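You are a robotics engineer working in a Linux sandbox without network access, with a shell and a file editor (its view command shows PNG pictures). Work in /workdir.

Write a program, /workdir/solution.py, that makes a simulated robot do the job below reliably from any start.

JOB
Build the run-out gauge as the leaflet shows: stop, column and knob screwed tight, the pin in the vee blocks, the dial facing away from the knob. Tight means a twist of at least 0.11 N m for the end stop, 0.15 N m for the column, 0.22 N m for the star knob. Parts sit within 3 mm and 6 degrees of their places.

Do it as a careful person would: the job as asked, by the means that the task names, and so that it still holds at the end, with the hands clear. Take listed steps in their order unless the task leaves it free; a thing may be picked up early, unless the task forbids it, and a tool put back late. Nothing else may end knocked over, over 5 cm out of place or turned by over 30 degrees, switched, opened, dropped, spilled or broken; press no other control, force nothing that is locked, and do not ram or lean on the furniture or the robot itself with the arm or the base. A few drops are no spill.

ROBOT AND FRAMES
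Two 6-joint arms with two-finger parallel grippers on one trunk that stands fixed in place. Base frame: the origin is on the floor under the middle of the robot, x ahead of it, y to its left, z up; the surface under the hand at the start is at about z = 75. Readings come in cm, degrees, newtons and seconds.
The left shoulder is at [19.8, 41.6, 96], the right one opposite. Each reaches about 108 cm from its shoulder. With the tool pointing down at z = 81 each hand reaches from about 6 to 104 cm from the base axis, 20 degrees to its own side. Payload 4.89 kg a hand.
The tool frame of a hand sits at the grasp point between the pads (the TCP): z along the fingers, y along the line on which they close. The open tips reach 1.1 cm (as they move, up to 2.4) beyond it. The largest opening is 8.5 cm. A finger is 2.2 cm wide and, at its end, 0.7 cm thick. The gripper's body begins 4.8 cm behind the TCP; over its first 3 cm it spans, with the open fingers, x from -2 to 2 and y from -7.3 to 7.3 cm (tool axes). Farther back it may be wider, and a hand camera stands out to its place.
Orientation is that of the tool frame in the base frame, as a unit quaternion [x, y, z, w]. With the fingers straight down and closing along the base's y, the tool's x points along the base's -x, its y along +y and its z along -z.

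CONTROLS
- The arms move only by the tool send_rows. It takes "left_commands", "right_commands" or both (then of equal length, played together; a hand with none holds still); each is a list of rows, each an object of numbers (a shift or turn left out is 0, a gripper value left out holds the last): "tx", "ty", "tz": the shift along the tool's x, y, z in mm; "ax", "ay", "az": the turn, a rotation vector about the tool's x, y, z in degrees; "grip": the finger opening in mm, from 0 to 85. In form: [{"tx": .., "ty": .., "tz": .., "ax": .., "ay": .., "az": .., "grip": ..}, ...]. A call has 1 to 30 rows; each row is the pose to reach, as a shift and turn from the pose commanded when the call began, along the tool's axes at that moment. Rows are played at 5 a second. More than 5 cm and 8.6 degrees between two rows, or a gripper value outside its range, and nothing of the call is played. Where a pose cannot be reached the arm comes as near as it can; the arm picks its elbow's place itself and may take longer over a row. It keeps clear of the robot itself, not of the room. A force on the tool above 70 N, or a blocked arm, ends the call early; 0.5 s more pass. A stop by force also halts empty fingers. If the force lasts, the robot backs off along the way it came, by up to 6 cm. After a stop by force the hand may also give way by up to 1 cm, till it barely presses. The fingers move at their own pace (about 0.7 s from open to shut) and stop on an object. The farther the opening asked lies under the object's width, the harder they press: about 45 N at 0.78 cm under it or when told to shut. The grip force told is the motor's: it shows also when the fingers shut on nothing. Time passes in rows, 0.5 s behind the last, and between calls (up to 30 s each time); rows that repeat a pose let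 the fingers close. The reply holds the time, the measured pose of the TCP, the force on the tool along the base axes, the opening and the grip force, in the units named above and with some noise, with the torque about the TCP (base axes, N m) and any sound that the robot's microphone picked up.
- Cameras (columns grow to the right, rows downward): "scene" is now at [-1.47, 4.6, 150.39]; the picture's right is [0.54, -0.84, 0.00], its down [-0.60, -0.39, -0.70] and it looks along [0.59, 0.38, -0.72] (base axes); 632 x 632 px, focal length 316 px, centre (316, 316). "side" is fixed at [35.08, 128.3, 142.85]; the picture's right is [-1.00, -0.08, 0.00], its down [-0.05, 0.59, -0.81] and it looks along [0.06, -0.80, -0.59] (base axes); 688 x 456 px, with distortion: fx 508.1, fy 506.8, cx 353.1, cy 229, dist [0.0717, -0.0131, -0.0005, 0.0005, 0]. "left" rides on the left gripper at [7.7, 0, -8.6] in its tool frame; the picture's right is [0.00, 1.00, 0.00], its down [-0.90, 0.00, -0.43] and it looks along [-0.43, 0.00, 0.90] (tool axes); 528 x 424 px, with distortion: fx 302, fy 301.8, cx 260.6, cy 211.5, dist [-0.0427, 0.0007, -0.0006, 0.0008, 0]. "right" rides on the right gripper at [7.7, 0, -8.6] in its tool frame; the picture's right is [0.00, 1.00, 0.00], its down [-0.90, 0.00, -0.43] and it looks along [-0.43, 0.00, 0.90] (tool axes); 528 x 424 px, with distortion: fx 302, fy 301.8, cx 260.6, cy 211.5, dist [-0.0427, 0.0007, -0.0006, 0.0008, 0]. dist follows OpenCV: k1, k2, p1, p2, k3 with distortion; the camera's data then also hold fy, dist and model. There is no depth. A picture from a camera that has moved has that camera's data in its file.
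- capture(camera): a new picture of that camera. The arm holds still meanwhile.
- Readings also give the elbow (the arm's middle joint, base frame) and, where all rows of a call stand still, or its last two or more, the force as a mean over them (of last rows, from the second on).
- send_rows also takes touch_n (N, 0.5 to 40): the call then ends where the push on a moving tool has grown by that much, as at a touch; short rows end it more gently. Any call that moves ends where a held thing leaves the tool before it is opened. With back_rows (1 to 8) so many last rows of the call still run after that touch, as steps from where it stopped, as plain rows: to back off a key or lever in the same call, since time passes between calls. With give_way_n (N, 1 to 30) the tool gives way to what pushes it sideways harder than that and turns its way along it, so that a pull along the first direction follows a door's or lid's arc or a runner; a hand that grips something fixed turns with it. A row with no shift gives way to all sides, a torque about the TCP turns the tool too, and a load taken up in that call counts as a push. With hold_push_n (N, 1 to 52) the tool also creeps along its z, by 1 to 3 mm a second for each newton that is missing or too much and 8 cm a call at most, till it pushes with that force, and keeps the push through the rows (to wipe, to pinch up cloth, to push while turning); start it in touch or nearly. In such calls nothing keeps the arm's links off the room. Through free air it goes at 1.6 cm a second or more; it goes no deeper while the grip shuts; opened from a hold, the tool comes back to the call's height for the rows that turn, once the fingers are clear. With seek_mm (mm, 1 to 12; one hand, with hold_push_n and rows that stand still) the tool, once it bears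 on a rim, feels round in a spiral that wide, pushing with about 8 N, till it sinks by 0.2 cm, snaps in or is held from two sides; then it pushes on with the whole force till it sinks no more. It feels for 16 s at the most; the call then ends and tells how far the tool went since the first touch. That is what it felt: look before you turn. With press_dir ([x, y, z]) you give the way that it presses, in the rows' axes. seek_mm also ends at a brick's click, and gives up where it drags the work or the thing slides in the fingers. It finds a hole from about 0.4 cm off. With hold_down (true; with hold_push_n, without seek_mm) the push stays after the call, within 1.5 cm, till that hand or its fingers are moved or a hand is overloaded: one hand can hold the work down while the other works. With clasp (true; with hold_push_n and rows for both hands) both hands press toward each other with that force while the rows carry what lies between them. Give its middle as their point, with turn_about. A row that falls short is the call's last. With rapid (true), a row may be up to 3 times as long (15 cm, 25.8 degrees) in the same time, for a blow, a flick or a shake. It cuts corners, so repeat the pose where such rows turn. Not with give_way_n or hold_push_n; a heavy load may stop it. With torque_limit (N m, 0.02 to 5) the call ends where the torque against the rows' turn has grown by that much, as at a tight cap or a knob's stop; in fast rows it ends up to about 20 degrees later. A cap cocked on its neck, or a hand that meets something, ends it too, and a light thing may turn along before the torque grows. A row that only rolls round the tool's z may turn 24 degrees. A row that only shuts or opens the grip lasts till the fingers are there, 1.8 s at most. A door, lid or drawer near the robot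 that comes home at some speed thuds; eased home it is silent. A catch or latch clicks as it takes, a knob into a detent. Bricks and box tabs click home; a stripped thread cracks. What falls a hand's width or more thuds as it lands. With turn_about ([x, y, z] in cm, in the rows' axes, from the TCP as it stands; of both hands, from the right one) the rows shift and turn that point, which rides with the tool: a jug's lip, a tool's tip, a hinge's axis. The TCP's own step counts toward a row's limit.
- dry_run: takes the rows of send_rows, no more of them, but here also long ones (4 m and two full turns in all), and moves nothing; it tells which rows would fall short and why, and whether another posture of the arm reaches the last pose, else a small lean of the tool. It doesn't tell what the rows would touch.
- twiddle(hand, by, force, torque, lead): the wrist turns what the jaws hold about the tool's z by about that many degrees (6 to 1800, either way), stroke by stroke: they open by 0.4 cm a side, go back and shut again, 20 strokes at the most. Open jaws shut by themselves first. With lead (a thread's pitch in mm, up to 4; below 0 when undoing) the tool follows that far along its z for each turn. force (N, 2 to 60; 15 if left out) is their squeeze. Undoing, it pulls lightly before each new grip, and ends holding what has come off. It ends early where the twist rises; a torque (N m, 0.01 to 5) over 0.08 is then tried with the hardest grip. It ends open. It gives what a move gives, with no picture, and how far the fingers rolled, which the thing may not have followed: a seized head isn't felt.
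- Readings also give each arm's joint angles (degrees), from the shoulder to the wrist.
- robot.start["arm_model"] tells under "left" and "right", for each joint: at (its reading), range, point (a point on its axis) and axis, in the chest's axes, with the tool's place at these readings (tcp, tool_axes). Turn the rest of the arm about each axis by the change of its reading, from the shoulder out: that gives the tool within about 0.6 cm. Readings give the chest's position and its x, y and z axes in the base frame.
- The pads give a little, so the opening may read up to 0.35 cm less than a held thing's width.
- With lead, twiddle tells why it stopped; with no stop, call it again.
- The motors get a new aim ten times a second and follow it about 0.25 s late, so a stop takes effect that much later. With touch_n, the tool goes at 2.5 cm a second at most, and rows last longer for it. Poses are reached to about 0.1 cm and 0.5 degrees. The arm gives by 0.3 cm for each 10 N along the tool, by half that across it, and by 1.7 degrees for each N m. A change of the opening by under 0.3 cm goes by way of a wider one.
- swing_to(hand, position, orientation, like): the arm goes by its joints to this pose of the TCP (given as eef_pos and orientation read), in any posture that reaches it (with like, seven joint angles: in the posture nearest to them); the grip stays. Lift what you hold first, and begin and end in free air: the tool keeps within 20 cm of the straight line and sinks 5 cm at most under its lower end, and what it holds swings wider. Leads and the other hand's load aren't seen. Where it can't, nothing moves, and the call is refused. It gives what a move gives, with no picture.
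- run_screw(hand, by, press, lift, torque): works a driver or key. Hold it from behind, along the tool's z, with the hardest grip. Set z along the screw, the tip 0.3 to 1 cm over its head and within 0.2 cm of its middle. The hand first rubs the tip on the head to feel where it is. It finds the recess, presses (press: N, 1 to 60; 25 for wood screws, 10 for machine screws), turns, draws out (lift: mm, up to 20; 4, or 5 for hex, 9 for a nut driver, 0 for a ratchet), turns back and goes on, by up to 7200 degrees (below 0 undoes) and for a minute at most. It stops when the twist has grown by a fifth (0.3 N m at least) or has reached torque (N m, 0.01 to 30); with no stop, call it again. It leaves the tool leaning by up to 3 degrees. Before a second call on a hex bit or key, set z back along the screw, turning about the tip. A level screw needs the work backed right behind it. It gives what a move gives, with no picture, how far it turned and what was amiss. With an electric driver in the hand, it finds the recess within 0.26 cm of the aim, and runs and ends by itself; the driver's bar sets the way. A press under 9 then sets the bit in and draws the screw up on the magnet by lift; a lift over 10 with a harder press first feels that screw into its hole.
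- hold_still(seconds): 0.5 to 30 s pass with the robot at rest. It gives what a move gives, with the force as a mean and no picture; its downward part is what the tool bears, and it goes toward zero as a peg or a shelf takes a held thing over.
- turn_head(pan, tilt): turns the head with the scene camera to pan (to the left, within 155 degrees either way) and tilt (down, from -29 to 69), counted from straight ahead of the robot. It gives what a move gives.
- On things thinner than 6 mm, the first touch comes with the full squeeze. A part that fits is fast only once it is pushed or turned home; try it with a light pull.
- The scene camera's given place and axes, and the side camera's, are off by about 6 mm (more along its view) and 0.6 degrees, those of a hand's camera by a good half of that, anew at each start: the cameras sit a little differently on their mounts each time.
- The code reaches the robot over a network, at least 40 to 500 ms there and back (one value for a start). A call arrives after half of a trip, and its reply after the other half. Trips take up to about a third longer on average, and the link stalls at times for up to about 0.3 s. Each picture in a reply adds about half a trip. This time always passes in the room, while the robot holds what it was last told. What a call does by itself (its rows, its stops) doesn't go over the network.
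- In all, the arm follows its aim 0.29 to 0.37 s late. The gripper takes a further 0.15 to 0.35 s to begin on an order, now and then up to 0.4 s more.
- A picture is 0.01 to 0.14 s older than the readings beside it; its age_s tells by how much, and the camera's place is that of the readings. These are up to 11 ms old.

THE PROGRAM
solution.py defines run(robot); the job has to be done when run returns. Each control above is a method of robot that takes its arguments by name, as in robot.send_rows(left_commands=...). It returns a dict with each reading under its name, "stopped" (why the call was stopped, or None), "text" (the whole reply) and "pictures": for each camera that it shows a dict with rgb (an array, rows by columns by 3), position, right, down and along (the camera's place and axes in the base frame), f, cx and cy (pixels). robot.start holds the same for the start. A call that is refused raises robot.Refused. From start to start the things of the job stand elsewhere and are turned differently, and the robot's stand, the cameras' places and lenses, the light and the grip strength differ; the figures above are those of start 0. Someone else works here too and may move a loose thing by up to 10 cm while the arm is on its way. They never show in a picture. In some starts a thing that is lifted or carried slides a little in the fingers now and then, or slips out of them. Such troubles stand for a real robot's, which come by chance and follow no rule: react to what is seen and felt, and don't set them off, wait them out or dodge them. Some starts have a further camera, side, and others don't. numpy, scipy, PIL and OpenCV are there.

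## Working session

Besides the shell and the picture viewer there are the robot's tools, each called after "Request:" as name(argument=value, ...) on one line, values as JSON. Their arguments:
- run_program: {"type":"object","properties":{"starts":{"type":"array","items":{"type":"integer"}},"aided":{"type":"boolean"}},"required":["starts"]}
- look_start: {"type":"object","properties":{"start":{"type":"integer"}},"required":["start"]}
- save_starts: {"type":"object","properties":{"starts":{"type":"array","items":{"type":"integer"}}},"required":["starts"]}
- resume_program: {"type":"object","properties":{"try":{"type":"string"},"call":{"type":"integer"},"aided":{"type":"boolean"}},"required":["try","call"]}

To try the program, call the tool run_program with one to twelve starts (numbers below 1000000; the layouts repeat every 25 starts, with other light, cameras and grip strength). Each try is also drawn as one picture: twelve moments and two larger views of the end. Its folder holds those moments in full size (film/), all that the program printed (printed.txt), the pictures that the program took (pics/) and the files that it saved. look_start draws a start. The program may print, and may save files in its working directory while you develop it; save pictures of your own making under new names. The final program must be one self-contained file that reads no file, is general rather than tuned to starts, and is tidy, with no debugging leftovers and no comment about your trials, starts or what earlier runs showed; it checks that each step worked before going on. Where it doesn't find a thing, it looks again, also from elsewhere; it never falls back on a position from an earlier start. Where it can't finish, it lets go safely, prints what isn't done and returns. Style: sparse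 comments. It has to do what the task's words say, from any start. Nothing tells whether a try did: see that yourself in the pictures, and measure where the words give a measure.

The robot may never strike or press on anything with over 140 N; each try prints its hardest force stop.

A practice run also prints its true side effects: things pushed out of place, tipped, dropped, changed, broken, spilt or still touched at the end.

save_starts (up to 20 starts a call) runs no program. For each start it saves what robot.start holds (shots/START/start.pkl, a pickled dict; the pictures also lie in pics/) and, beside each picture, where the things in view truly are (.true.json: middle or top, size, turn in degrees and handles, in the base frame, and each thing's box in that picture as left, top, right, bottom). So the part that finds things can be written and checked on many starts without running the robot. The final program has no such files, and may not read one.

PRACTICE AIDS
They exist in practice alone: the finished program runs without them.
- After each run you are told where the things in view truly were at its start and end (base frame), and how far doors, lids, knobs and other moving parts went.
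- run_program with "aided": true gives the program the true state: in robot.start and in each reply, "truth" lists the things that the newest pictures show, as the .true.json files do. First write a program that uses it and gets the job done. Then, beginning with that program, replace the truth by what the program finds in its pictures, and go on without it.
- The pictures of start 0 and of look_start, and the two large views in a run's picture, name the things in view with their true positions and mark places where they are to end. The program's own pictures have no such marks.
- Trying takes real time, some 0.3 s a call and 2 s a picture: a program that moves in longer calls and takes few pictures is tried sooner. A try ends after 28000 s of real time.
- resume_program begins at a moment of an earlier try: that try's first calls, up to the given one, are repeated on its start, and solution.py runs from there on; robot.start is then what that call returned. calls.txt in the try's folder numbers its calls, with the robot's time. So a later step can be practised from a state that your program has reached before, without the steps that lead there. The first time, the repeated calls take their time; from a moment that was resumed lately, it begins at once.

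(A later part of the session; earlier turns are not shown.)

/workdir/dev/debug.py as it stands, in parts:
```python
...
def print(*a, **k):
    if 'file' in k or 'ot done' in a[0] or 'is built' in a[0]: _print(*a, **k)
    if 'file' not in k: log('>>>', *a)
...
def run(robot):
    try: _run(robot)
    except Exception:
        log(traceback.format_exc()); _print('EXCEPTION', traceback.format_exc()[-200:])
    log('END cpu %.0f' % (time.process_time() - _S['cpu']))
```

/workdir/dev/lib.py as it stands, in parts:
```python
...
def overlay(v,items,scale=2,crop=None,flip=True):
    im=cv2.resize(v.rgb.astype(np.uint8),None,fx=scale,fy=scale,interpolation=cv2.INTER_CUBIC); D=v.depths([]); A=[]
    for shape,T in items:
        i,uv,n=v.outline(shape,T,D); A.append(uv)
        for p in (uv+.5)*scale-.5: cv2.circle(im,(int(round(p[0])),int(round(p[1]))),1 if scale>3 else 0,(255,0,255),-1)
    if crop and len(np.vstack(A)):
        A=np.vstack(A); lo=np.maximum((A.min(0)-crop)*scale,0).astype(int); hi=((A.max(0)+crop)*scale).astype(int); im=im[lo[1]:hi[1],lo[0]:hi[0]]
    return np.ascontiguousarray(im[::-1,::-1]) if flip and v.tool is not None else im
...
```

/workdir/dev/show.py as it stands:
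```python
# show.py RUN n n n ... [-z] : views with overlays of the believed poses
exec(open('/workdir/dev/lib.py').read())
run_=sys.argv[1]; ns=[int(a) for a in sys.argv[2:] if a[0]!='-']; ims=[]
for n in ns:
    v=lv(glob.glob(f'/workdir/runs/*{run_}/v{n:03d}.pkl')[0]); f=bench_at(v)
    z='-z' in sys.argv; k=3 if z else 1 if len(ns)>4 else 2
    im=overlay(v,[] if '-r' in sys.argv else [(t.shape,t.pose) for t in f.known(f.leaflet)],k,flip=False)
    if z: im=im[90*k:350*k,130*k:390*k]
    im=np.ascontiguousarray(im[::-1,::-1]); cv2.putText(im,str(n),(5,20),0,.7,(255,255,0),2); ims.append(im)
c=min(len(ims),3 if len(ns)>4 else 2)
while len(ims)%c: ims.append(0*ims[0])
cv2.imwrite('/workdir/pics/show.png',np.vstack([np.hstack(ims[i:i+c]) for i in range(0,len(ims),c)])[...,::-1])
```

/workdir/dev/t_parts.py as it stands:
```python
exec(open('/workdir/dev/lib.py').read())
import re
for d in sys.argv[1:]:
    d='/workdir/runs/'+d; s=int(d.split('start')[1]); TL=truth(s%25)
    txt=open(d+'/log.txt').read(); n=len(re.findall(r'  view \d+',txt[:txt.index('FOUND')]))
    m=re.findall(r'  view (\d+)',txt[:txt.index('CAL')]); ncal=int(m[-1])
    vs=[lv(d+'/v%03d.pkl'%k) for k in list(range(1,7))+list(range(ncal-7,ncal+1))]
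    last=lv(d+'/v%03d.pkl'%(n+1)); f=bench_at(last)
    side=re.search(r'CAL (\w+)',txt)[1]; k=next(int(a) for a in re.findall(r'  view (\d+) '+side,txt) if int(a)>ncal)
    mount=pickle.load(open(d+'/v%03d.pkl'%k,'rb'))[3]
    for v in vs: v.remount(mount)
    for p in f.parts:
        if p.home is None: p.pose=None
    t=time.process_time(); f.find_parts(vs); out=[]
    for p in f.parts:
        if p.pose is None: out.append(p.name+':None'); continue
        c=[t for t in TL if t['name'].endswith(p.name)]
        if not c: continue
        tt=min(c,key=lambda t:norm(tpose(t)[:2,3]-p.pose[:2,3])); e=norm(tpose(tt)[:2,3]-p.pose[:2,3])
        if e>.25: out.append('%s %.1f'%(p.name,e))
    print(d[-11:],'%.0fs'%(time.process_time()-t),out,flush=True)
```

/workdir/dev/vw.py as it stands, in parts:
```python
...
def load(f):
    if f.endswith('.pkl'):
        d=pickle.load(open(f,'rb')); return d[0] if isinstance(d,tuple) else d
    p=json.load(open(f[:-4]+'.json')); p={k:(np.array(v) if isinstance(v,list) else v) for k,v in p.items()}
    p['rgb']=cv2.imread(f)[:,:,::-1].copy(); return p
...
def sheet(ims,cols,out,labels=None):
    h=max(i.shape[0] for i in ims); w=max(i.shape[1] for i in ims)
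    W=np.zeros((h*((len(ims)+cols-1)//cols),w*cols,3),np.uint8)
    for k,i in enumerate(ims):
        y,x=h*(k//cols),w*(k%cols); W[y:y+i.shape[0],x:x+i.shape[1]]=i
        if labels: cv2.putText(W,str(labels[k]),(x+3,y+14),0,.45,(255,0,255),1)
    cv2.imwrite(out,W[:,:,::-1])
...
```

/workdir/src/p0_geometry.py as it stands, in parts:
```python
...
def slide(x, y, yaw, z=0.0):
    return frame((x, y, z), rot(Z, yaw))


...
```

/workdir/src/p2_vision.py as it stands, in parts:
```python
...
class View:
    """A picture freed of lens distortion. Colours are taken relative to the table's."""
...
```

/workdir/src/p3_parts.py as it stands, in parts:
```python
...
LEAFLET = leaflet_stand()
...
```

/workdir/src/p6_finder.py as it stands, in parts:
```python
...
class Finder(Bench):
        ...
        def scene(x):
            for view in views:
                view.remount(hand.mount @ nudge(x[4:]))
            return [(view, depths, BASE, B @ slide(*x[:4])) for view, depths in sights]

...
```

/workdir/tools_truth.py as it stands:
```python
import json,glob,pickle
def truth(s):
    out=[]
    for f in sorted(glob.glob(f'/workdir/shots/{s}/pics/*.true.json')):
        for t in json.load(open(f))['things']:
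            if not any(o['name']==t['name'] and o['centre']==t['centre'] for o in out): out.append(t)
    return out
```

Request:
run_program(starts=[0,2,3,5,8,9,11,13,17,18,21,24], aided=true)

```text
start 0: the simulator could not run this start; take another

start 2: the simulator could not run this start; take another

start 3: the program ran to its end; ended at 592 s after 177 calls; force stops 0; side effects: none; picture: runs/015_start3/film.png
truly, at the start (base frame, cm): gauge base middle [77.5, -2.0, 76.8], turned 127.0 degrees; vee block middle [73.1, 14.2, 77.1], turned -71.0 degrees; vee block middle [80.4, 16.9, 77.1], turned -27.0 degrees; setting pin middle [86.5, 16.3, 75.6], turned -68.0 degrees; guide rod middle [69.1, -26.8, 79.6], turned -126.0 degrees; thick spacer middle [60.9, -5.5, 75.7], turned 125.0 degrees; thin spacer middle [53.7, -22.1, 75.5], turned -38.0 degrees; gauge arm middle [98.9, 10.5, 75.6], turned -45.0 degrees; washer middle [66.3, -30.6, 80.4], turned -126.0 degrees; stem bush middle [40.8, -18.8, 76.0], turned 99.0 degrees; dial indicator middle [66.8, -13.3, 75.8], turned 74.0 degrees; end stop middle [102.6, 6.5, 77.1], turned -151.0 degrees; column middle [61.0, 3.8, 79.1], turned 104.0 degrees; star knob middle [54.3, -10.0, 76.3], turned 110.0 degrees; parts holder middle [65.8, -31.2, 77.6], turned -126.0 degrees
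truly, at the end (base frame, cm): gauge base middle [77.5, -2.0, 76.8], turned 127.0 degrees; vee block middle [73.1, 14.2, 77.1], turned -71.0 degrees; vee block middle [80.4, 16.9, 77.1], turned -27.0 degrees; setting pin middle [86.5, 16.3, 75.6], turned -68.0 degrees; guide rod middle [69.1, -26.8, 79.6], turned -126.0 degrees; thick spacer middle [60.9, -5.5, 75.7], turned 125.0 degrees; thin spacer middle [53.7, -22.1, 75.5], turned -38.0 degrees; gauge arm middle [98.9, 10.5, 75.6], turned -45.0 degrees; washer middle [66.3, -30.6, 80.4], turned -126.0 degrees; stem bush middle [40.8, -18.8, 76.0], turned 99.0 degrees; dial indicator middle [66.8, -13.3, 75.8], turned 74.0 degrees; end stop middle [102.6, 6.5, 77.1], turned -151.0 degrees; column middle [61.0, 3.8, 79.1], turned 104.0 degrees; star knob middle [54.3, -10.0, 76.3], turned 110.0 degrees
Not done: end stop, column, guide rod, vee block, vee block, setting pin, thick spacer, thin spacer, gauge arm, washer, star knob, stem bush, dial indicator

start 5: the simulator could not run this start; take another

start 8: the simulator could not run this start; take another

start 9: the program ran to its end; ended at 1607 s after 435 calls; force stops 0; side effects: none; picture: runs/015_start9/film.png
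truly, at the start (base frame, cm): gauge base middle [71.3, 0.6, 76.8], turned 46.0 degrees; vee block middle [71.2, 26.6, 77.1], turned -58.0 degrees; vee block middle [76.5, 38.7, 77.1], turned -21.0 degrees; setting pin middle [93.7, 27.3, 75.6], turned -19.0 degrees; guide rod middle [65.8, -15.7, 79.6], turned -168.0 degrees; thick spacer middle [54.6, 3.5, 75.7], turned 143.0 degrees; thin spacer middle [53.9, -2.3, 75.5], turned -149.0 degrees; gauge arm middle [98.8, 14.2, 75.6], turned 22.0 degrees; washer middle [61.2, -16.7, 80.4], turned -168.0 degrees; stem bush middle [54.9, 10.8, 76.0], turned 122.0 degrees; dial indicator middle [39.1, -2.8, 75.8], turned -4.0 degrees; end stop middle [99.0, 32.2, 77.1], turned 134.0 degrees; column middle [87.6, 18.6, 79.1], turned 95.0 degrees; star knob middle [44.6, -9.2, 76.3], turned 59.0 degrees; parts holder middle [60.5, -16.9, 77.6], turned -168.0 degrees; leaflet middle [90.9, -18.9, 88.3], turned -141.0 degrees
truly, at the end (base frame, cm): gauge base middle [71.3, 0.6, 76.8], turned 46.0 degrees; vee block middle [75.9, -1.5, 78.4], turned -134.0 degrees; vee block middle [73.5, -4.0, 78.4], turned 46.0 degrees; setting pin middle [74.9, -2.5, 80.5], turned -44.0 degrees; guide rod middle [67.0, 4.8, 80.5], turned -150.0 degrees; thick spacer middle [70.1, 1.8, 81.3], turned 142.0 degrees; thin spacer middle [70.1, 1.8, 82.5], turned -152.0 degrees; gauge arm middle [72.3, -3.2, 83.6], turned -158.0 degrees; washer middle [70.1, 1.8, 84.4], turned -17.0 degrees; stem bush middle [87.9, 2.5, 76.0], turned 179.0 degrees; dial indicator middle [39.1, -2.8, 75.8], turned -4.0 degrees; end stop middle [72.3, -5.2, 79.6], turned -9.0 degrees; column middle [70.1, 1.8, 81.7], turned 75.0 degrees; star knob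 middle [70.1, 1.8, 85.9], turned 24.0 degrees
Not done: stem bush, dial indicator

start 11: the simulator could not run this start; take another

start 13: the simulator could not run this start; take another

start 17: the program ran to its end; ended at 2036 s after 606 calls; force stops 0; side effects: none; picture: runs/015_start17/film.png
truly, at the start (base frame, cm): gauge base middle [75.4, 1.2, 76.8], turned -147.0 degrees; vee block middle [79.3, 24.4, 77.1], turned -49.0 degrees; vee block middle [87.9, 27.5, 77.1], turned -29.0 degrees; setting pin middle [73.4, 18.3, 75.6], turned -58.0 degrees; guide rod middle [54.4, -23.2, 79.6], turned -125.0 degrees; thick spacer middle [70.0, -16.3, 75.7], turned 38.0 degrees; thin spacer middle [49.5, -14.0, 75.5], turned -46.0 degrees; gauge arm middle [96.7, 12.4, 75.6], turned 82.0 degrees; washer middle [51.6, -27.1, 80.4], turned -125.0 degrees; stem bush middle [64.4, -18.6, 76.0], turned -39.0 degrees; dial indicator middle [55.4, -3.8, 75.8], turned 138.0 degrees; end stop middle [59.2, 10.7, 77.1], turned -37.0 degrees; column middle [63.7, 12.9, 79.1], turned -40.0 degrees; star knob middle [49.1, 0.8, 76.3], turned -124.0 degrees; parts holder middle [51.2, -27.7, 77.6], turned -125.0 degrees; leaflet middle [88.5, -24.0, 88.3], turned -128.0 degrees
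truly, at the end (base frame, cm): gauge base middle [75.4, 1.2, 76.8], turned -147.0 degrees; vee block middle [71.4, 4.3, 78.4], turned -148.0 degrees; vee block middle [74.3, 6.1, 78.4], turned 32.0 degrees; setting pin middle [72.8, 5.2, 80.5], turned 122.0 degrees; guide rod middle [78.8, -3.7, 80.6], turned -114.0 degrees; thick spacer middle [76.3, -0.2, 81.3], turned 42.0 degrees; thin spacer middle [76.4, -0.2, 82.5], turned -28.0 degrees; gauge arm middle [75.7, 0.7, 83.6], turned -143.0 degrees; washer middle [76.3, -0.3, 84.4], turned -99.0 degrees; stem bush middle [72.5, 5.0, 84.0], turned -23.0 degrees; dial indicator middle [72.5, 5.0, 85.7], turned -148.0 degrees; end stop middle [75.8, 7.1, 79.6], turned -50.0 degrees; column middle [76.4, -0.2, 81.7], turned -51.0 degrees; star knob middle [76.4, -0.2, 85.9], turned -160.0 degrees
Not done: dial indicator

start 18: the simulator could not run this start; take another

start 21: the program ran to its end; ended at 1166 s after 319 calls; force stops 0; side effects: none; picture: runs/015_start21/film.png
truly, at the start (base frame, cm): gauge base middle [81.7, -5.9, 76.8], turned -143.0 degrees; vee block middle [86.7, 9.3, 77.1], turned -15.0 degrees; vee block middle [83.8, 29.1, 77.1], turned -37.0 degrees; setting pin middle [94.3, 24.4, 75.6], turned -72.0 degrees; guide rod middle [63.8, -10.9, 79.6], turned -114.0 degrees; thick spacer middle [82.0, 15.9, 75.7], turned 76.0 degrees; thin spacer middle [47.6, -9.2, 75.5], turned -59.0 degrees; gauge arm middle [98.5, 6.3, 75.6], turned -8.0 degrees; washer middle [61.9, -15.3, 80.4], turned -114.0 degrees; stem bush middle [66.7, -27.2, 76.0], turned 20.0 degrees; dial indicator middle [42.7, -20.3, 75.8], turned 33.0 degrees; end stop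 middle [67.5, 4.3, 77.1], turned 167.0 degrees; column middle [59.9, -2.1, 79.1], turned -39.0 degrees; star knob middle [64.0, 9.5, 76.3], turned 149.0 degrees; parts holder middle [61.6, -15.9, 77.6], turned -114.0 degrees
truly, at the end (base frame, cm): gauge base middle [81.7, -5.9, 76.8], turned -143.0 degrees; vee block middle [77.5, -3.1, 78.4], turned 37.0 degrees; vee block middle [80.2, -1.1, 78.4], turned -143.0 degrees; setting pin middle [78.7, -2.2, 80.5], turned 127.0 degrees; guide rod middle [85.3, -10.7, 80.5], turned -117.0 degrees; thick spacer middle [82.7, -7.3, 81.3], turned 120.0 degrees; thin spacer middle [82.7, -7.3, 82.5], turned -66.0 degrees; gauge arm middle [98.5, 6.3, 75.6], turned -8.0 degrees; washer middle [61.9, -15.3, 80.4], turned -114.0 degrees; stem bush middle [66.7, -27.2, 76.0], turned 20.0 degrees; dial indicator middle [42.7, -20.3, 75.8], turned 33.0 degrees; end stop middle [81.6, 0.0, 79.6], turned 166.0 degrees; column middle [82.7, -7.3, 81.7], turned -67.0 degrees; star knob middle [64.0, 9.5, 76.3], turned 149.0 degrees
Not done: gauge arm, washer, star knob, stem bush, dial indicator

start 24: the simulator could not run this start; take another
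```

```bash
cd /workdir; ls -d runs/015*; for d in runs/015*; do echo == $d $(ls $d | wc -l); tail -n 2 $d/log.txt 2>/dev/null | cut -c1-200; done; for s in 3 9 17 21; do echo ==== $s; grep ">>>" runs/015_start$s/log.txt | grep -v "in place" | cut -c1-200; done
```

```text
runs/015_start0
runs/015_start11
runs/015_start13
runs/015_start17
runs/015_start18
runs/015_start2
runs/015_start21
runs/015_start24
runs/015_start3
runs/015_start5
runs/015_start8
runs/015_start9
== runs/015_start0 24
  67    133   sweep parts holder [19, 20] 0.35 (52.75 23.49 75.00 y-79.2 t0.0)
  67    133   inspect parts holder [52.59 23.47 77.6 ] True (52.75 23.49 75.00 y-79.2 t0.0)
== runs/015_start11 27
  76    159   sweep parts holder [22, 23] 0.47 (54.22 -31.54 75.00 y-129.0 t0.0)
  76    159   inspect parts holder [ 54.19 -31.23  77.6 ] True (54.22 -31.54 75.00 y-129.0 t0.0)
== runs/015_start13 24
  67    158   view 19 left (105.90 10.76 95.58 y156.1 t137.3)
  70    161   view 20 left (103.81 5.63 95.39 y166.2 t137.3)
== runs/015_start17 111
 606   2036 >>> Not done: dial indicator
 606   2036 END cpu 244
== runs/015_start18 24
  67    168   sweep parts holder [19, 20] 0.37 (56.94 -35.76 75.00 y-136.2 t0.0)
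  67    168   inspect parts holder [ 56.91 -35.63  77.6 ] True (56.94 -35.76 75.00 y-136.2 t0.0)
== runs/015_start2 26
  72    170   view 21 right (48.08 -26.93 95.01 y-116.7 t177.4)
  75    175   view 22 right (45.90 -21.52 94.91 y163.4 t177.8)
== runs/015_start21 71
 319   1166 >>> Not done: gauge arm, washer, star knob, stem bush, dial indicator
 319   1166 END cpu 227
== runs/015_start24 13
  31     94   sweep base [2] 0.21 (73.41 -25.78 75.00 y51.4 t0.0)
  34    107   view 9 right (70.84 -29.47 94.86 y-126.4 t177.3)
== runs/015_start3 62
 177    592 >>> Not done: end stop, column, guide rod, vee block, vee block, setting pin, thick spacer, thin spacer, gauge arm, washer, star knob, stem bush, dial indicator
 177    592 END cpu 184
== runs/015_start5 19
  48    109   view 14 left (57.91 6.94 86.95 y147.8 t170.0)
  51    113   view 15 left (56.47 7.89 86.68 y-162.2 t170.4)
== runs/015_start8 24
  67    142   sweep parts holder [19, 20] 0.35 (52.51 9.35 75.00 y-87.7 t0.0)
  67    142   inspect parts holder [52.44  9.68 77.6 ] True (52.51 9.35 75.00 y-87.7 t0.0)
== runs/015_start9 86
 435   1607 >>> Not done: stem bush, dial indicator
 435   1607 END cpu 332
==== 3
 176    584 >>> Stopped: the parts holder was not found.
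 177    592 >>> Not done: end stop, column, guide rod, vee block, vee block, setting pin, thick spacer, thin spacer, gauge arm, washer, star knob, stem bush, dial indicator
==== 9
 317   1083 >>> With the gauge arm: the grasp failed.
 320   1087 >>> With the gauge arm: it is no longer where it was.
 418   1531 >>> With the stem bush: it did not stay where it was put.
 433   1566 >>> With the stem bush: it cannot be reached.
 433   1566 >>> With the stem bush: it cannot be reached.
 433   1566 >>> With the stem bush: it cannot be reached.
 433   1566 >>> With the stem bush: it cannot be reached.
 433   1566 >>> With the stem bush: it cannot be reached.
 433   1566 >>> With the stem bush: it cannot be reached.
 433   1566 >>> With the stem bush: it cannot be reached.
 433   1566 >>> With the stem bush: it cannot be reached.
 433   1566 >>> With the stem bush: it cannot be reached.
 433   1566 >>> Stopped: the stem bush could not be fitted.
 435   1607 >>> Not done: stem bush, dial indicator
==== 17
 604   2024 >>> Stopped: the dial indicator could not be fitted.
 606   2036 >>> Not done: dial indicator
==== 21
 317   1143 >>> With the gauge arm: it cannot be reached.
 317   1143 >>> With the gauge arm: it cannot be reached.
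 317   1143 >>> With the gauge arm: it cannot be reached.
 317   1143 >>> With the gauge arm: it cannot be reached.
 317   1143 >>> With the gauge arm: it cannot be reached.
 317   1143 >>> With the gauge arm: it cannot be reached.
 317   1143 >>> With the gauge arm: it cannot be reached.
 317   1143 >>> With the gauge arm: it cannot be reached.
 317   1143 >>> With the gauge arm: it cannot be reached.
 317   1143 >>> With the gauge arm: it cannot be reached.
 317   1143 >>> Stopped: the gauge arm could not be fitted.
 319   1166 >>> Not done: gauge arm, washer, star knob, stem bush, dial indicator
```

```bash
cd /workdir && free -m; nproc; cat /sys/fs/cgroup/memory.max /sys/fs/cgroup/memory.peak /sys/fs/cgroup/memory.events 2>/dev/null; dmesg 2>/dev/null | tail -5; ls -la --time-style=full-iso runs/015_start*/log.txt runs/015_start*/v001.pkl; ls runs/015_start0 runs/015_start9 | head -60; du -sh runs; df -h /workdir | tail -1
```

```text
               total        used        free      shared  buff/cache   available
Mem:            3987         371        3578          13         269        3615
Swap:              0           0           0
2
-rw-r--r-- 1 agent agent   2451 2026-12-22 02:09:06.100979743 +0000 runs/015_start0/log.txt
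-rw-r--r-- 1 agent agent 253848 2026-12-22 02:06:05.200973508 +0000 runs/015_start0/v001.pkl
-rw-r--r-- 1 agent agent   3060 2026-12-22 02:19:36.017001452 +0000 runs/015_start11/log.txt
-rw-r--r-- 1 agent agent 260255 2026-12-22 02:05:15.478882869 +0000 runs/015_start11/v001.pkl
-rw-r--r-- 1 agent agent   2170 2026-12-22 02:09:30.636980588 +0000 runs/015_start13/log.txt
-rw-r--r-- 1 agent agent 264671 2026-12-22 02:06:22.704974111 +0000 runs/015_start13/v001.pkl
-rw-r--r-- 1 agent agent  48354 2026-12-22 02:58:34.081082032 +0000 runs/015_start17/log.txt
-rw-r--r-- 1 agent agent 285129 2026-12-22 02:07:18.613900389 +0000 runs/015_start17/v001.pkl
-rw-r--r-- 1 agent agent   2525 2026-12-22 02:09:28.424980512 +0000 runs/015_start18/log.txt
-rw-r--r-- 1 agent agent 264486 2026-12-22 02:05:45.760972838 +0000 runs/015_start18/v001.pkl
-rw-r--r-- 1 agent agent   2703 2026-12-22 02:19:34.393001396 +0000 runs/015_start2/log.txt
-rw-r--r-- 1 agent agent 282924 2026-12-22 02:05:10.012000947 +0000 runs/015_start2/v001.pkl
-rw-r--r-- 1 agent agent  23321 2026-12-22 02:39:52.469043377 +0000 runs/015_start21/log.txt
-rw-r--r-- 1 agent agent 256987 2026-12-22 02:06:11.232973716 +0000 runs/015_start21/v001.pkl
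-rw-r--r-- 1 agent agent   1155 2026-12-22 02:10:25.436982477 +0000 runs/015_start24/log.txt
-rw-r--r-- 1 agent agent 288004 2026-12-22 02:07:12.571666151 +0000 runs/015_start24/v001.pkl
-rw-r--r-- 1 agent agent   7589 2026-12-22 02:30:22.897023747 +0000 runs/015_start3/log.txt
-rw-r--r-- 1 agent agent 233458 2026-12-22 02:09:09.737118031 +0000 runs/015_start3/v001.pkl
-rw-r--r-- 1 agent agent   1377 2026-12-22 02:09:33.342183685 +0000 runs/015_start5/log.txt
-rw-r--r-- 1 agent agent 263903 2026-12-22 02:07:10.156975747 +0000 runs/015_start5/v001.pkl
-rw-r--r-- 1 agent agent   2440 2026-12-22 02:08:52.212979264 +0000 runs/015_start8/log.txt
-rw-r--r-- 1 agent agent 248995 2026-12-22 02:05:06.897148032 +0000 runs/015_start8/v001.pkl
-rw-r--r-- 1 agent agent  33732 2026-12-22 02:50:16.025064867 +0000 runs/015_start9/log.txt
-rw-r--r-- 1 agent agent 262638 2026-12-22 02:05:13.628688654 +0000 runs/015_start9/v001.pkl
runs/015_start0:
log.txt
pics
printed.txt
solution.py
v001.pkl
v002.pkl
v003.pkl
v004.pkl
v005.pkl
v006.pkl
v007.pkl
v008.pkl
v009.pkl
v010.pkl
v011.pkl
v012.pkl
v013.pkl
v014.pkl
v015.pkl
v016.pkl
v017.pkl
v018.pkl
v019.pkl
v020.pkl

runs/015_start9:
calls.txt
film
film.png
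log.txt
pics
printed.txt
solution.py
v001.pkl
v002.pkl
v003.pkl
v004.pkl
v005.pkl
v006.pkl
v007.pkl
v008.pkl
v009.pkl
v010.pkl
v011.pkl
v012.pkl
v013.pkl
v014.pkl
v015.pkl
v016.pkl
v017.pkl
v018.pkl
v019.pkl
v020.pkl
v021.pkl
v022.pkl
v023.pkl
v024.pkl
v025.pkl
v026.pkl
1.5G	runs
/dev/vda        252G  3.0G   79G   4% /
```

```bash
cd /workdir && /usr/bin/time -v python3 dev/t_parts.py 014_start1 2>&1 | grep -i "maximum res\|start1\|elapsed" || python3 - <<'E'
import resource,subprocess
subprocess.run(['python3','dev/t_parts.py','014_start1']); print(resource.getrusage(resource.RUSAGE_CHILDREN).ru_maxrss/1024,'MB')
E
```

```text
/014_start1 48s []
469.23046875 MB
```

```bash
cd /workdir && grep -v "^ *[0-9]* *[0-9]*   view" runs/015_start3/log.txt | cut -c1-150 | head -40; grep -n "view" runs/015_start3/log.txt | head -24 | cut -c1-100; python3 dev/show.py 015_start3 2 3 4 19 20 21
```

```text
   6     17   sweep leaflet [0] 0.31 (60.69 -33.10 75.00 y-134.8 t0.0)
  18     67   nearby leaflet r 8 score 0.06 0.08 (60.69 -33.10 75.00 y-134.8 t0.0) -> (67.32 -38.79 75.00 y-134.8 t0.0) 
  18     67   sweep base [1] 0.23 (20.65 -39.38 75.00 y135.3 t0.0)
  24     83   sweep base [5, 6] 0.07 (25.08 -37.94 75.00 y-134.9 t0.0)
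  24     83   inspect base [ 20.65 -39.38  76.4 ] False None
  24     83   sweep base [1] 0.19 (17.86 -35.04 75.00 y135.3 t0.0)
  32    124   sweep base [7, 8] 0.03 (24.73 -40.78 75.00 y0.0 t0.0)
  32    124   inspect base [ 17.86 -35.04  76.4 ] False None
  32    124   sweep base [1] 0.10 (23.39 -37.66 75.00 y143.5 t0.0)
  32    124   sweep base [2] 0.07 (45.35 -20.40 75.00 y-110.2 t0.0)
  32    124   sweep base [3] 0.16 (69.13 -6.71 75.00 y-143.2 t0.0)
  38    150   sweep base [9, 10] 0.52 (77.67 -1.84 75.00 y127.2 t0.0)
  38    150   inspect base [69.13 -6.71 76.4 ] True (77.67 -1.84 75.00 y127.2 t0.0)
  71    260   base (77.67 -1.84 75.00 y127.2 t0.0) -> (77.49 -2.00 75.02 y126.9 t0.0)
  71    260 CAL right 14 [-0.18  0.16  0.16] [0.07 0.07 0.23] (77.49 -2.00 75.02 y126.9 t0.0)
  71    260   nearby leaflet r 2 score 0.07 0.09 (67.32 -38.79 75.00 y-134.8 t0.0) -> (67.56 -39.38 75.00 y-135.0 t0.0) TRUE c[98.4, -23.5, 88.3] z[75
  71    260   sweep parts holder [1] 0.00 None
  71    260   sweep parts holder [2] 0.00 None
  71    260   sweep parts holder [3] 0.00 None
  71    260   sweep parts holder [4] 0.00 None
  71    260   sweep parts holder [11] 0.11 (94.87 5.99 75.00 y44.3 t0.0)
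  71    260   sweep parts holder [12] 0.11 (95.90 8.27 75.00 y36.3 t0.0)
  71    260   sweep parts holder [13] 0.00 None
  71    260   sweep parts holder [14] 0.00 None
  71    260   sweep parts holder [15] 0.00 None
  71    260   sweep parts holder [16] 0.00 None
  71    260   sweep parts holder [17] 0.00 None
  71    260   sweep parts holder [18] 0.00 None
  71    260   sweep parts holder [19] 0.00 None
  71    260   sweep parts holder [20] 0.07 (97.16 10.20 75.00 y-133.3 t0.0)
  74    281   sweep parts holder [21] 0.00 None
  77    288   sweep parts holder [22] 0.00 None
  80    294   sweep parts holder [23] 0.00 None
  83    302   sweep parts holder [24] 0.00 None
  86    311   sweep parts holder [25] 0.00 None
  89    320   sweep parts holder [26] 0.00 None
  92    330   sweep parts holder [27] 0.00 None
  95    342   sweep parts holder [28] 0.09 (86.39 -1.01 77.50 y37.2 t0.0)
  98    352   sweep parts holder [29] 0.06 (98.48 5.59 75.00 y44.1 t0.0)
 101    367   sweep parts holder [30] 0.08 (101.09 5.83 75.00 y13.1 t0.0)
2:   9     55   view 1 right (8.04 -20.19 101.72 y135.3 t172.5)
3:  12     59   view 2 right (26.05 -35.68 102.35 y121.1 t172.5)
4:  15     63   view 3 right (41.13 -13.66 102.04 y135.3 t172.4)
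5:  18     67   view 4 right (65.43 4.26 101.59 y151.1 t172.2)
8:  21     74   view 5 right (21.57 -37.74 103.00 y-127.9 t162.5)
9:  24     83   view 6 right (21.94 -39.63 102.89 y151.5 t162.7)
13:  29    118   view 7 left (17.92 -30.10 95.01 y93.8 t177.4)
14:  32    124   view 8 left (20.05 -30.74 95.22 y58.8 t177.4)
20:  35    142   view 9 left (64.84 -7.29 95.15 y-177.9 t177.8)
21:  38    150   view 10 left (68.25 -2.49 94.80 y102.5 t177.7)
24:  44    193   view 11 right (70.14 -5.83 102.77 y-150.9 t179.2)
25:  47    200   view 12 right (80.17 0.34 87.01 y-150.3 t179.8)
26:  50    208   view 13 right (74.97 -3.09 87.04 y129.2 t179.6)
27:  53    216   view 14 right (81.25 1.24 86.94 y59.3 t179.7)
28:  56    224   view 15 right (75.27 -0.78 86.58 y159.0 t170.5)
29:  59    232   view 16 right (80.07 -0.24 87.01 y-150.7 t169.5)
30:  62    239   view 17 right (77.13 -4.29 86.70 y-100.8 t170.5)
31:  65    246   view 18 right (75.80 -4.37 86.94 y-60.9 t179.5)
32:  68    253   view 19 right (81.61 0.38 86.89 y-10.4 t179.7)
33:  71    260   view 20 right (80.46 -6.89 97.96 y-60.7 t179.2)
51:  74    281   view 21 right (55.88 -32.29 94.55 y-169.5 t175.0)
53:  77    288   view 22 right (59.09 -29.88 94.44 y-167.0 t174.5)
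55:  80    294   view 23 right (51.85 -36.63 94.16 y-173.0 t174.5)
57:  83    302   view 24 right (61.77 -27.22 94.39 y-165.4 t174.3)
```

View /workdir/pics/show.png

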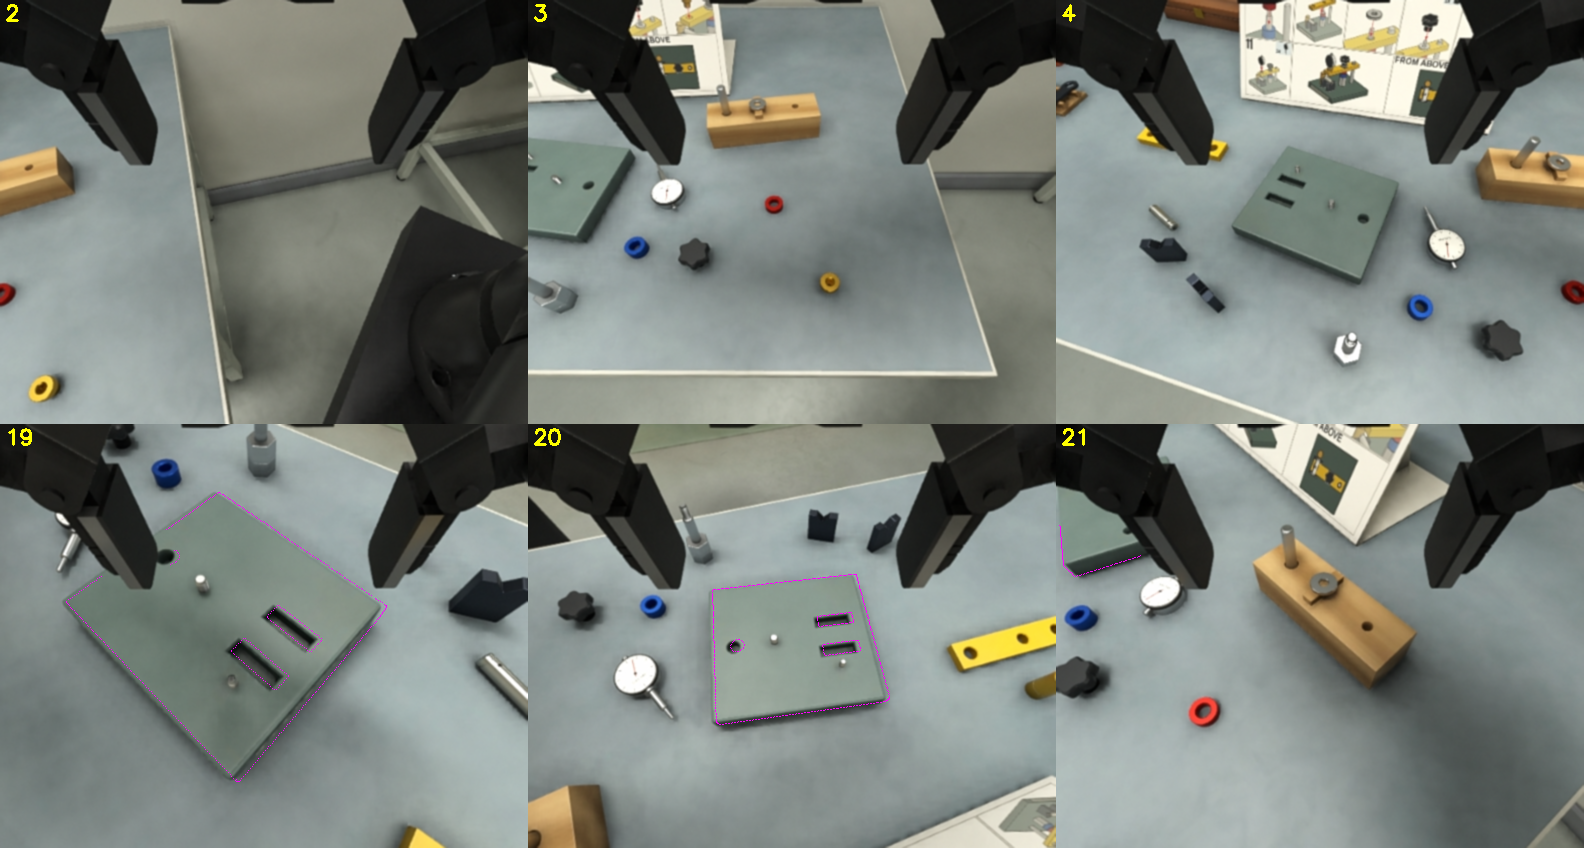

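```bash
cd /workdir && ls runs/015_start3/pics | head -5; cat dev/t_leaf.py; for d in runs/015_start* runs/014_start*; do echo $d $(grep -h "sweep leaflet\|nearby leaflet" $d/log.txt | cut -c14-170 | head -2| sed 's/75.00//g; s/t0.0//g'); done
```

```text
000_left.json
000_left.png
000_right.json
000_right.png
000_scene.json
import sys; sys.path.insert(0,'/workdir')
from dev.vis0 import *
from dev.vw import sheet,load,ortho,grid
from tools_truth import truth
ims=[]
for s in range(25):
    T={t['name']:t for t in truth(s)}
    if 'leaflet' not in T: continue
    t=T['leaflet']; F=frame([*t['centre'][:2],75],rz(t['yaw']))
    p=load(f'shots/{s}/pics/000_side.png'); v=View(p)
    e=apply(inv(F),v.eye)
    b=apply(inv(F),T['gauge base']['centre'])
    rel=np.array([apply(inv(F),u['centre']) for u in truth(s) if u['name'] not in('leaflet','outer plate')])
    print(s,t['yaw'],e.round(0),'base',b[:2].round(0),'parts',(rel.min(0)-b)[:2].round(0),(rel.max(0)-b)[:2].round(0))
    im=cv2.resize(v.rgb,None,fx=2,fy=2)
    for loop in ([(-21,-9.65,0),(21,-9.65,0),(21,3.85,26.5),(-21,3.85,26.5)],[(-21,-9.65,0),(21,-9.65,0),(21,9.65,0),(-21,9.65,0)]):
        uv=v.project(apply(F,loop))*2; cv2.polylines(im,[uv.astype(np.int32)],True,(255,0,255),1)
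    c=(v.project(apply(F,[0,0,10]))*2).astype(int)
    ims.append(np.pad(im,((300,300),(300,300),(0,0)))[c[1]+50:c[1]+550,c[0]+50:c[0]+550])
sheet(ims[:8],4,'pics/a.png')
runs/015_start0 sweep leaflet [0] 0.43 (70.82 42.27 y-92.1 ) nearby leaflet r 8 score 0.28 0.28 (70.82 42.27 y-92.1 ) -> (70.48 42.35 y-91.8 ) TRUE c[70.6, 42.2, 88.3] z[75.0, 101.5] y-92 t0 d[-0.1
runs/015_start11 sweep leaflet [0] 0.49 (94.75 -31.01 y-140.8 ) nearby leaflet r 8 score 0.23 0.23 (94.75 -31.01 y-140.8 ) -> (93.90 -32.14 y-140.8 ) TRUE c[93.6, -31.9, 88.3] z[75.0, 101.5] y-141 t0
runs/015_start13 sweep leaflet [0] 0.45 (89.47 -33.64 y-132.3 ) nearby leaflet r 8 score 0.27 0.27 (89.47 -33.64 y-132.3 ) -> (89.28 -33.47 y-132.3 ) TRUE c[88.9, -33.0, 88.3] z[75.0, 101.5] y-132 t0
runs/015_start17 sweep leaflet [0] 0.51 (90.19 -25.37 y-128.3 ) nearby leaflet r 8 score 0.28 0.28 (90.19 -25.37 y-128.3 ) -> (88.93 -24.19 y-127.6 ) TRUE c[88.5, -24.0, 88.3] z[75.0, 101.5] y-128 t0
runs/015_start18 sweep leaflet [0] 0.37 (93.36 -39.35 y-132.2 ) nearby leaflet r 8 score 0.30 0.30 (93.36 -39.35 y-132.2 ) -> (92.67 -38.14 y-132.0 ) TRUE c[92.3, -38.0, 88.3] z[75.0, 101.5] y-132 t0
runs/015_start2 sweep leaflet [0] 0.31 (94.14 -12.34 y-122.0 ) nearby leaflet r 8 score 0.23 0.23 (94.14 -12.34 y-122.0 ) -> (92.82 -11.16 y-122.3 ) TRUE c[92.8, -10.8, 88.3] z[75.0, 101.5] y-122 t0
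runs/015_start21 sweep leaflet [0] 0.55 (100.50 -20.03 y-138.4 ) nearby leaflet r 8 score 0.23 0.23 (100.50 -20.03 y-138.4 ) -> (102.22 -20.90 y-138.6 )
runs/015_start24 sweep leaflet [0] 0.44 (102.49 -35.04 y-132.2 ) nearby leaflet r 8 score 0.26 0.26 (102.49 -35.04 y-132.2 ) -> (98.84 -33.17 y-130.8 ) TRUE c[98.4, -32.4, 88.3] z[75.0, 101.5] y-130 t0
runs/015_start3 sweep leaflet [0] 0.31 (60.69 -33.10 y-134.8 ) nearby leaflet r 8 score 0.06 0.08 (60.69 -33.10 y-134.8 ) -> (67.32 -38.79 y-134.8 )
runs/015_start5 sweep leaflet [0] 0.54 (89.66 7.00 y-106.7 ) nearby leaflet r 8 score 0.22 0.22 (89.66 7.00 y-106.7 ) -> (89.14 7.25 y-107.4 )
runs/015_start8 sweep leaflet [0] 0.55 (77.34 37.69 y-88.6 ) nearby leaflet r 8 score 0.23 0.23 (77.34 37.69 y-88.6 ) -> (76.67 37.77 y-88.0 ) TRUE c[76.3, 37.7, 88.3] z[75.0, 101.5] y-88 t0 d[ 0.3
runs/015_start9 sweep leaflet [0] 0.40 (89.84 -19.09 y-141.1 ) nearby leaflet r 8 score 0.18 0.18 (89.84 -19.09 y-141.1 ) -> (91.32 -19.82 y-140.9 ) TRUE c[90.9, -18.9, 88.3] z[75.0, 101.5] y-141 t0
runs/014_start0 sweep leaflet [0] 0.43 (70.83 42.27 y-92.1 ) nearby leaflet r 8 score 0.37 0.37 (70.83 42.27 y-92.1 ) -> (70.51 42.36 y-91.8 ) TRUE c[70.6, 42.2, 88.3] z[75.0, 101.5] y-92 t0 d[-0.0
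runs/014_start1 sweep leaflet [0] 0.47 (71.28 26.41 y-90.8 ) nearby leaflet r 8 score 0.42 0.42 (71.28 26.41 y-90.8 ) -> (71.98 28.20 y-90.8 ) TRUE c[72.1, 27.7, 88.3] z[75.0, 101.5] y-91 t0 d[-0.1
runs/014_start2 sweep leaflet [0] 0.33 (94.33 -12.38 y-121.7 ) nearby leaflet r 8 score 0.26 0.26 (94.33 -12.38 y-121.7 ) -> (92.84 -11.13 y-122.3 ) TRUE c[92.8, -10.8, 88.3] z[75.0, 101.5] y-122 t0
runs/014_start3 sweep leaflet [0] 0.31 (93.94 -21.56 y-131.8 ) nearby leaflet r 8 score 0.15 0.21 (93.94 -21.56 y-131.8 ) -> (98.95 -23.60 y-132.0 ) TRUE c[98.4, -23.5, 88.3] z[75.0, 101.5] y-132 t0
runs/014_start4 sweep leaflet [0] 0.44 (77.07 45.62 y-88.9 ) nearby leaflet r 8 score 0.27 0.27 (77.07 45.62 y-88.9 ) -> (75.09 45.02 y-88.9 ) TRUE c[74.3, 45.0, 88.3] z[75.0, 101.5] y-88 t0 d[ 0.7
runs/014_start5 sweep leaflet [0] 0.53 (89.66 7.00 y-106.7 ) nearby leaflet r 8 score 0.28 0.28 (89.66 7.00 y-106.7 ) -> (89.19 7.23 y-107.4 )
runs/014_start6 sweep leaflet [0] 0.50 (94.90 -18.79 y-130.7 ) nearby leaflet r 8 score 0.27 0.27 (94.90 -18.79 y-130.7 ) -> (95.33 -18.02 y-131.3 )
runs/014_start7 sweep leaflet [0] 0.43 (76.43 56.44 y-86.8 ) nearby leaflet r 8 score 0.29 0.29 (76.43 56.44 y-86.8 ) -> (73.16 55.54 y-86.1 )
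```

```bash
cd /workdir && ls runs/015_start3/pics | grep scene; cat > dev/t_leaf2.py <<'E'
exec(open('/workdir/dev/lib.py').read())
from vw import load
ims=[]
for d in ['015_start3','015_start2','015_start18','015_start24']:
    f=sorted(glob.glob(f'runs/{d}/pics/*scene.png'))[-1]; v=View(load(f)); s=int(d.split('start')[1])
    t=[t for t in truth(s) if t['name']=='leaflet'][0]; T=slide(*t['centre'][:2],t['yaw'],75)
    ims.append(overlay(v,[(LEAFLET,T)]+([(LEAFLET,slide(60.69,-33.1,-134.8,75))] if s==3 else []),1))
sheet(ims,2,'pics/a.png')
E
python3 dev/t_leaf2.py
```

```text
000_scene.json
000_scene.png
008_scene.json
008_scene.pngTraceback (most recent call last):
  File "/workdir/dev/t_leaf2.py", line 6, in <module>
    t=[t for t in truth(s) if t['name']=='leaflet'][0]; T=slide(*t['centre'][:2],t['yaw'],75)
      ~~~~~~~~~~~~~~~~~~~~~~~~~~~~~~~~~~~~~~~~~~~~~^^^
IndexError: list index out of range
```

View /workdir/pics/a.png

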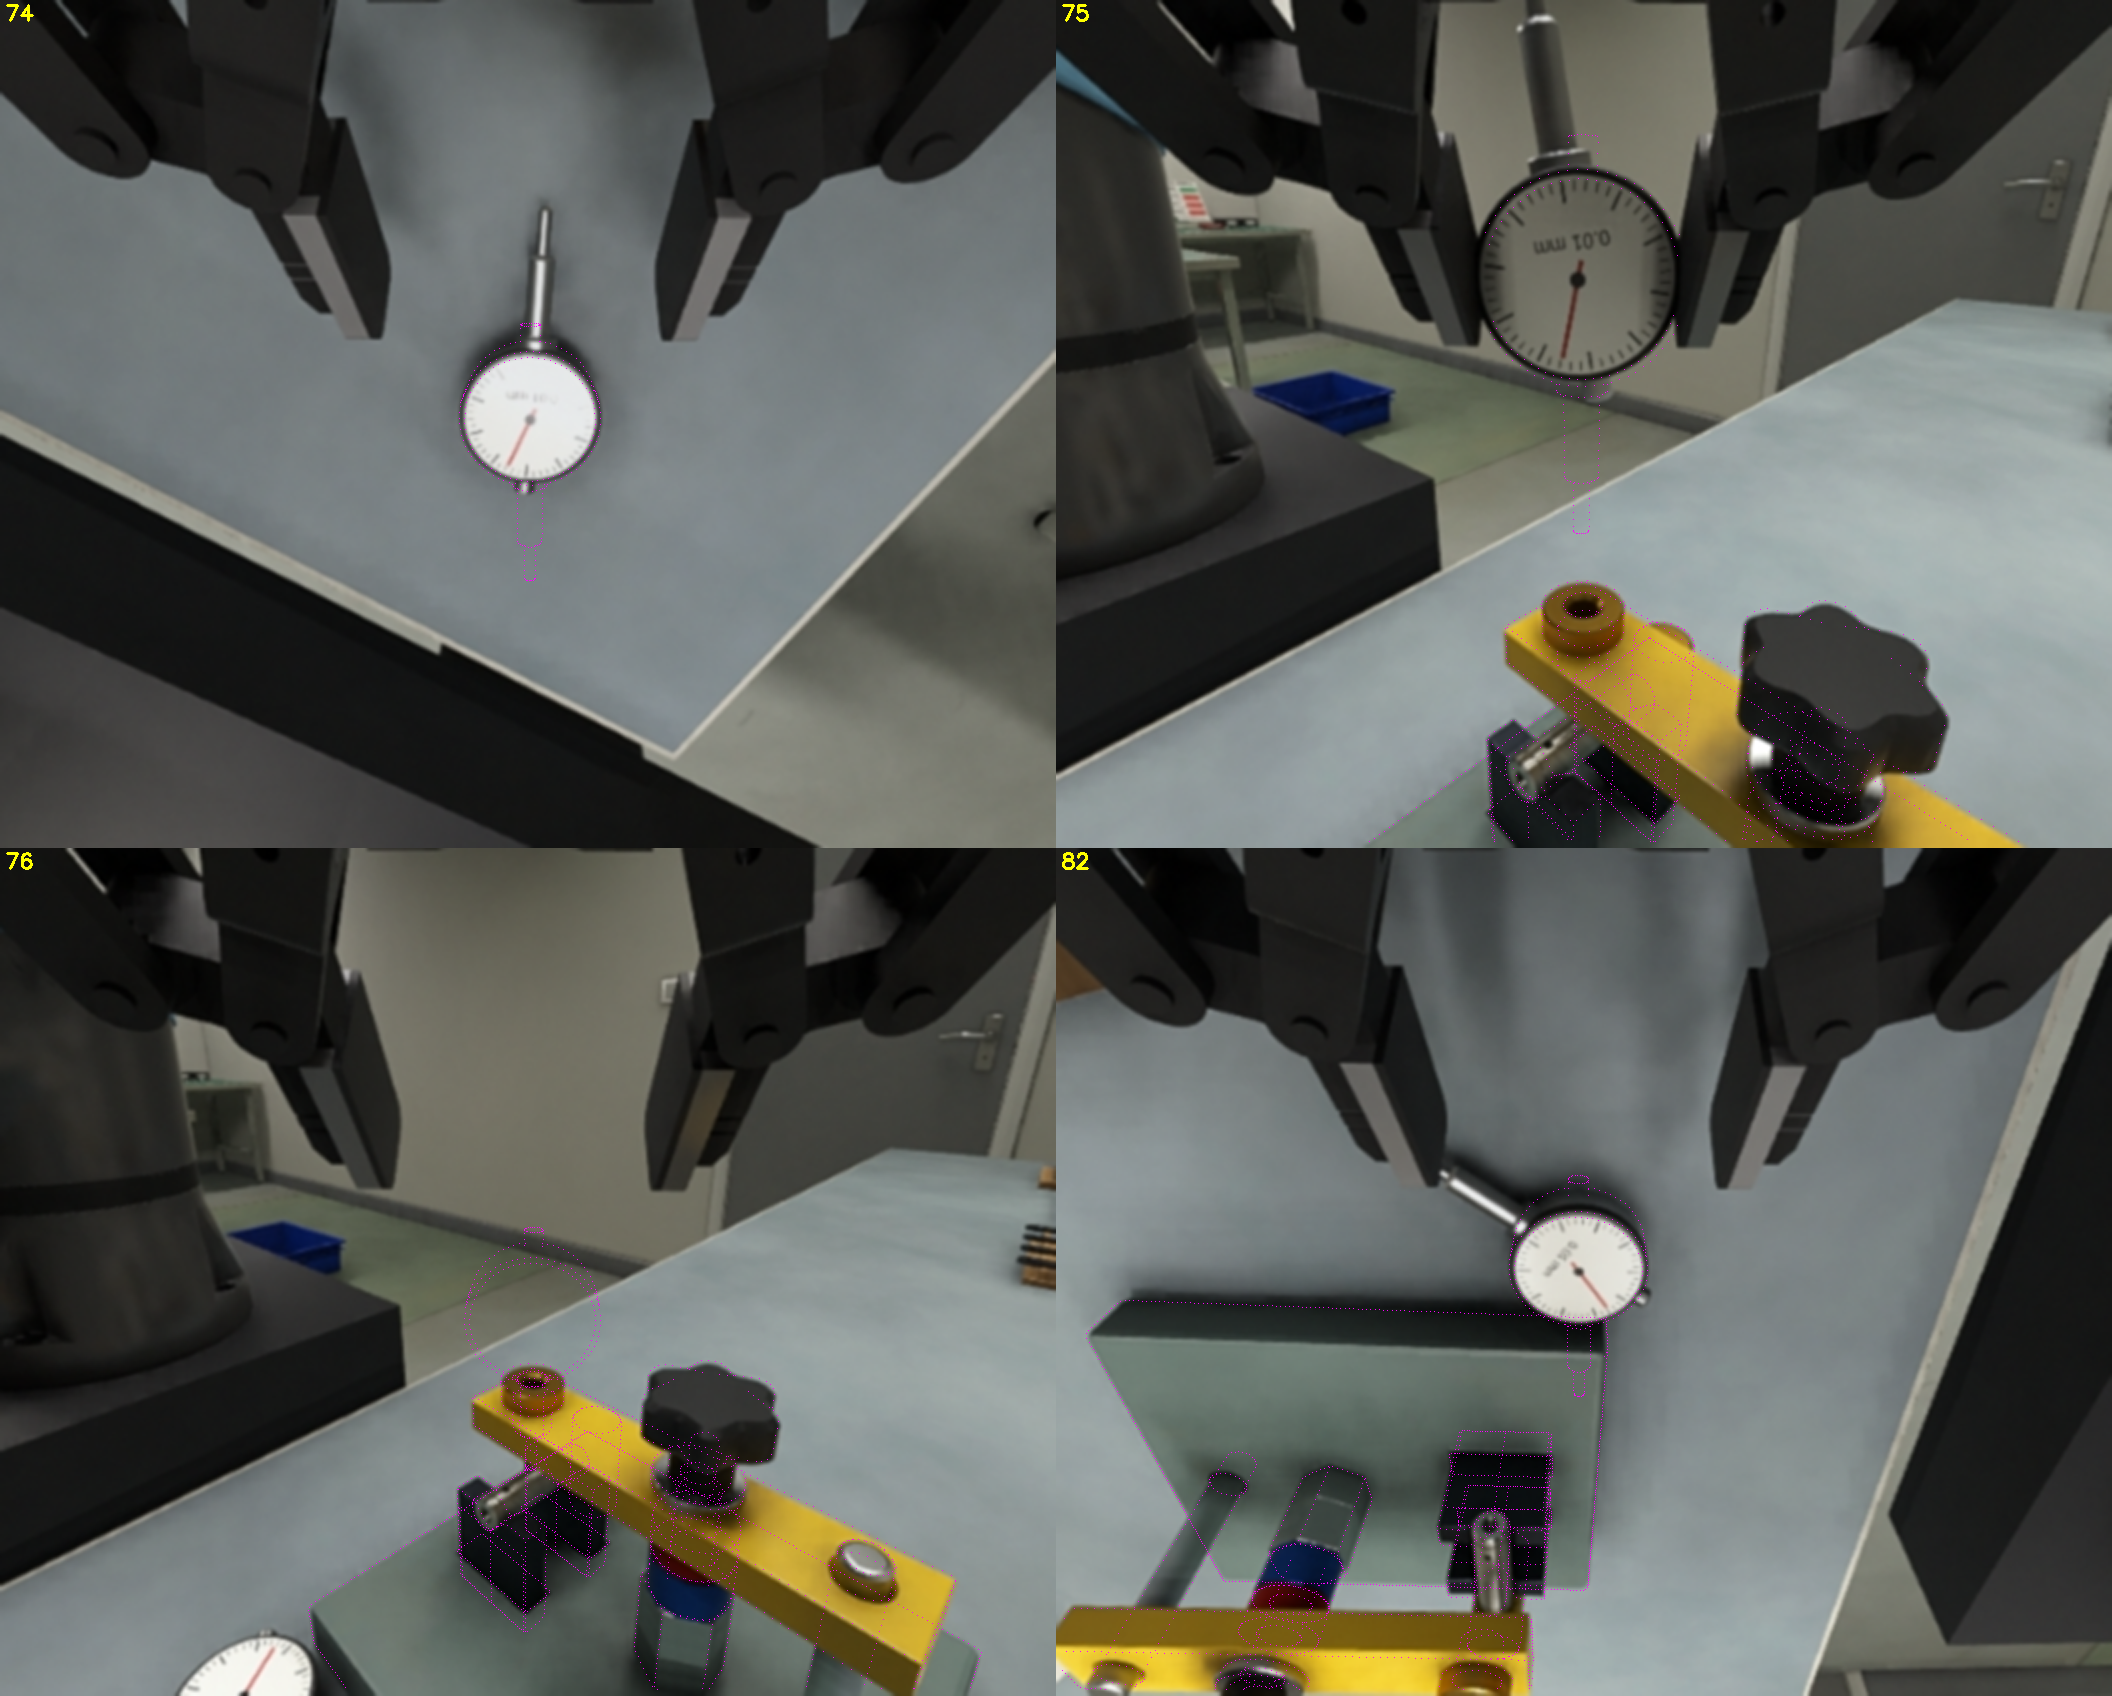

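```bash
cd /workdir && cat > dev/t_leaf2.py <<'E'
exec(open('/workdir/dev/lib.py').read())
from vw import load
ims=[]
for d,T in [('015_start3',slide(98.4,-23.5,-132,75)),('015_start2',slide(92.8,-10.8,-122,75)),('015_start18',slide(92.3,-38,-132,75)),('015_start24',slide(98.4,-32.4,-130,75))]:
    f=sorted(glob.glob(f'runs/{d}/pics/*scene.png'))[-1]; v=View(load(f)); s=int(d.split('start')[1])
    ims.append(overlay(v,[(LEAFLET,T)]+([(LEAFLET,slide(60.69,-33.1,-134.8,75))] if s==3 else []),1))
sheet(ims,2,'pics/a.png')
E
python3 dev/t_leaf2.py
```

```text
(no output)
```

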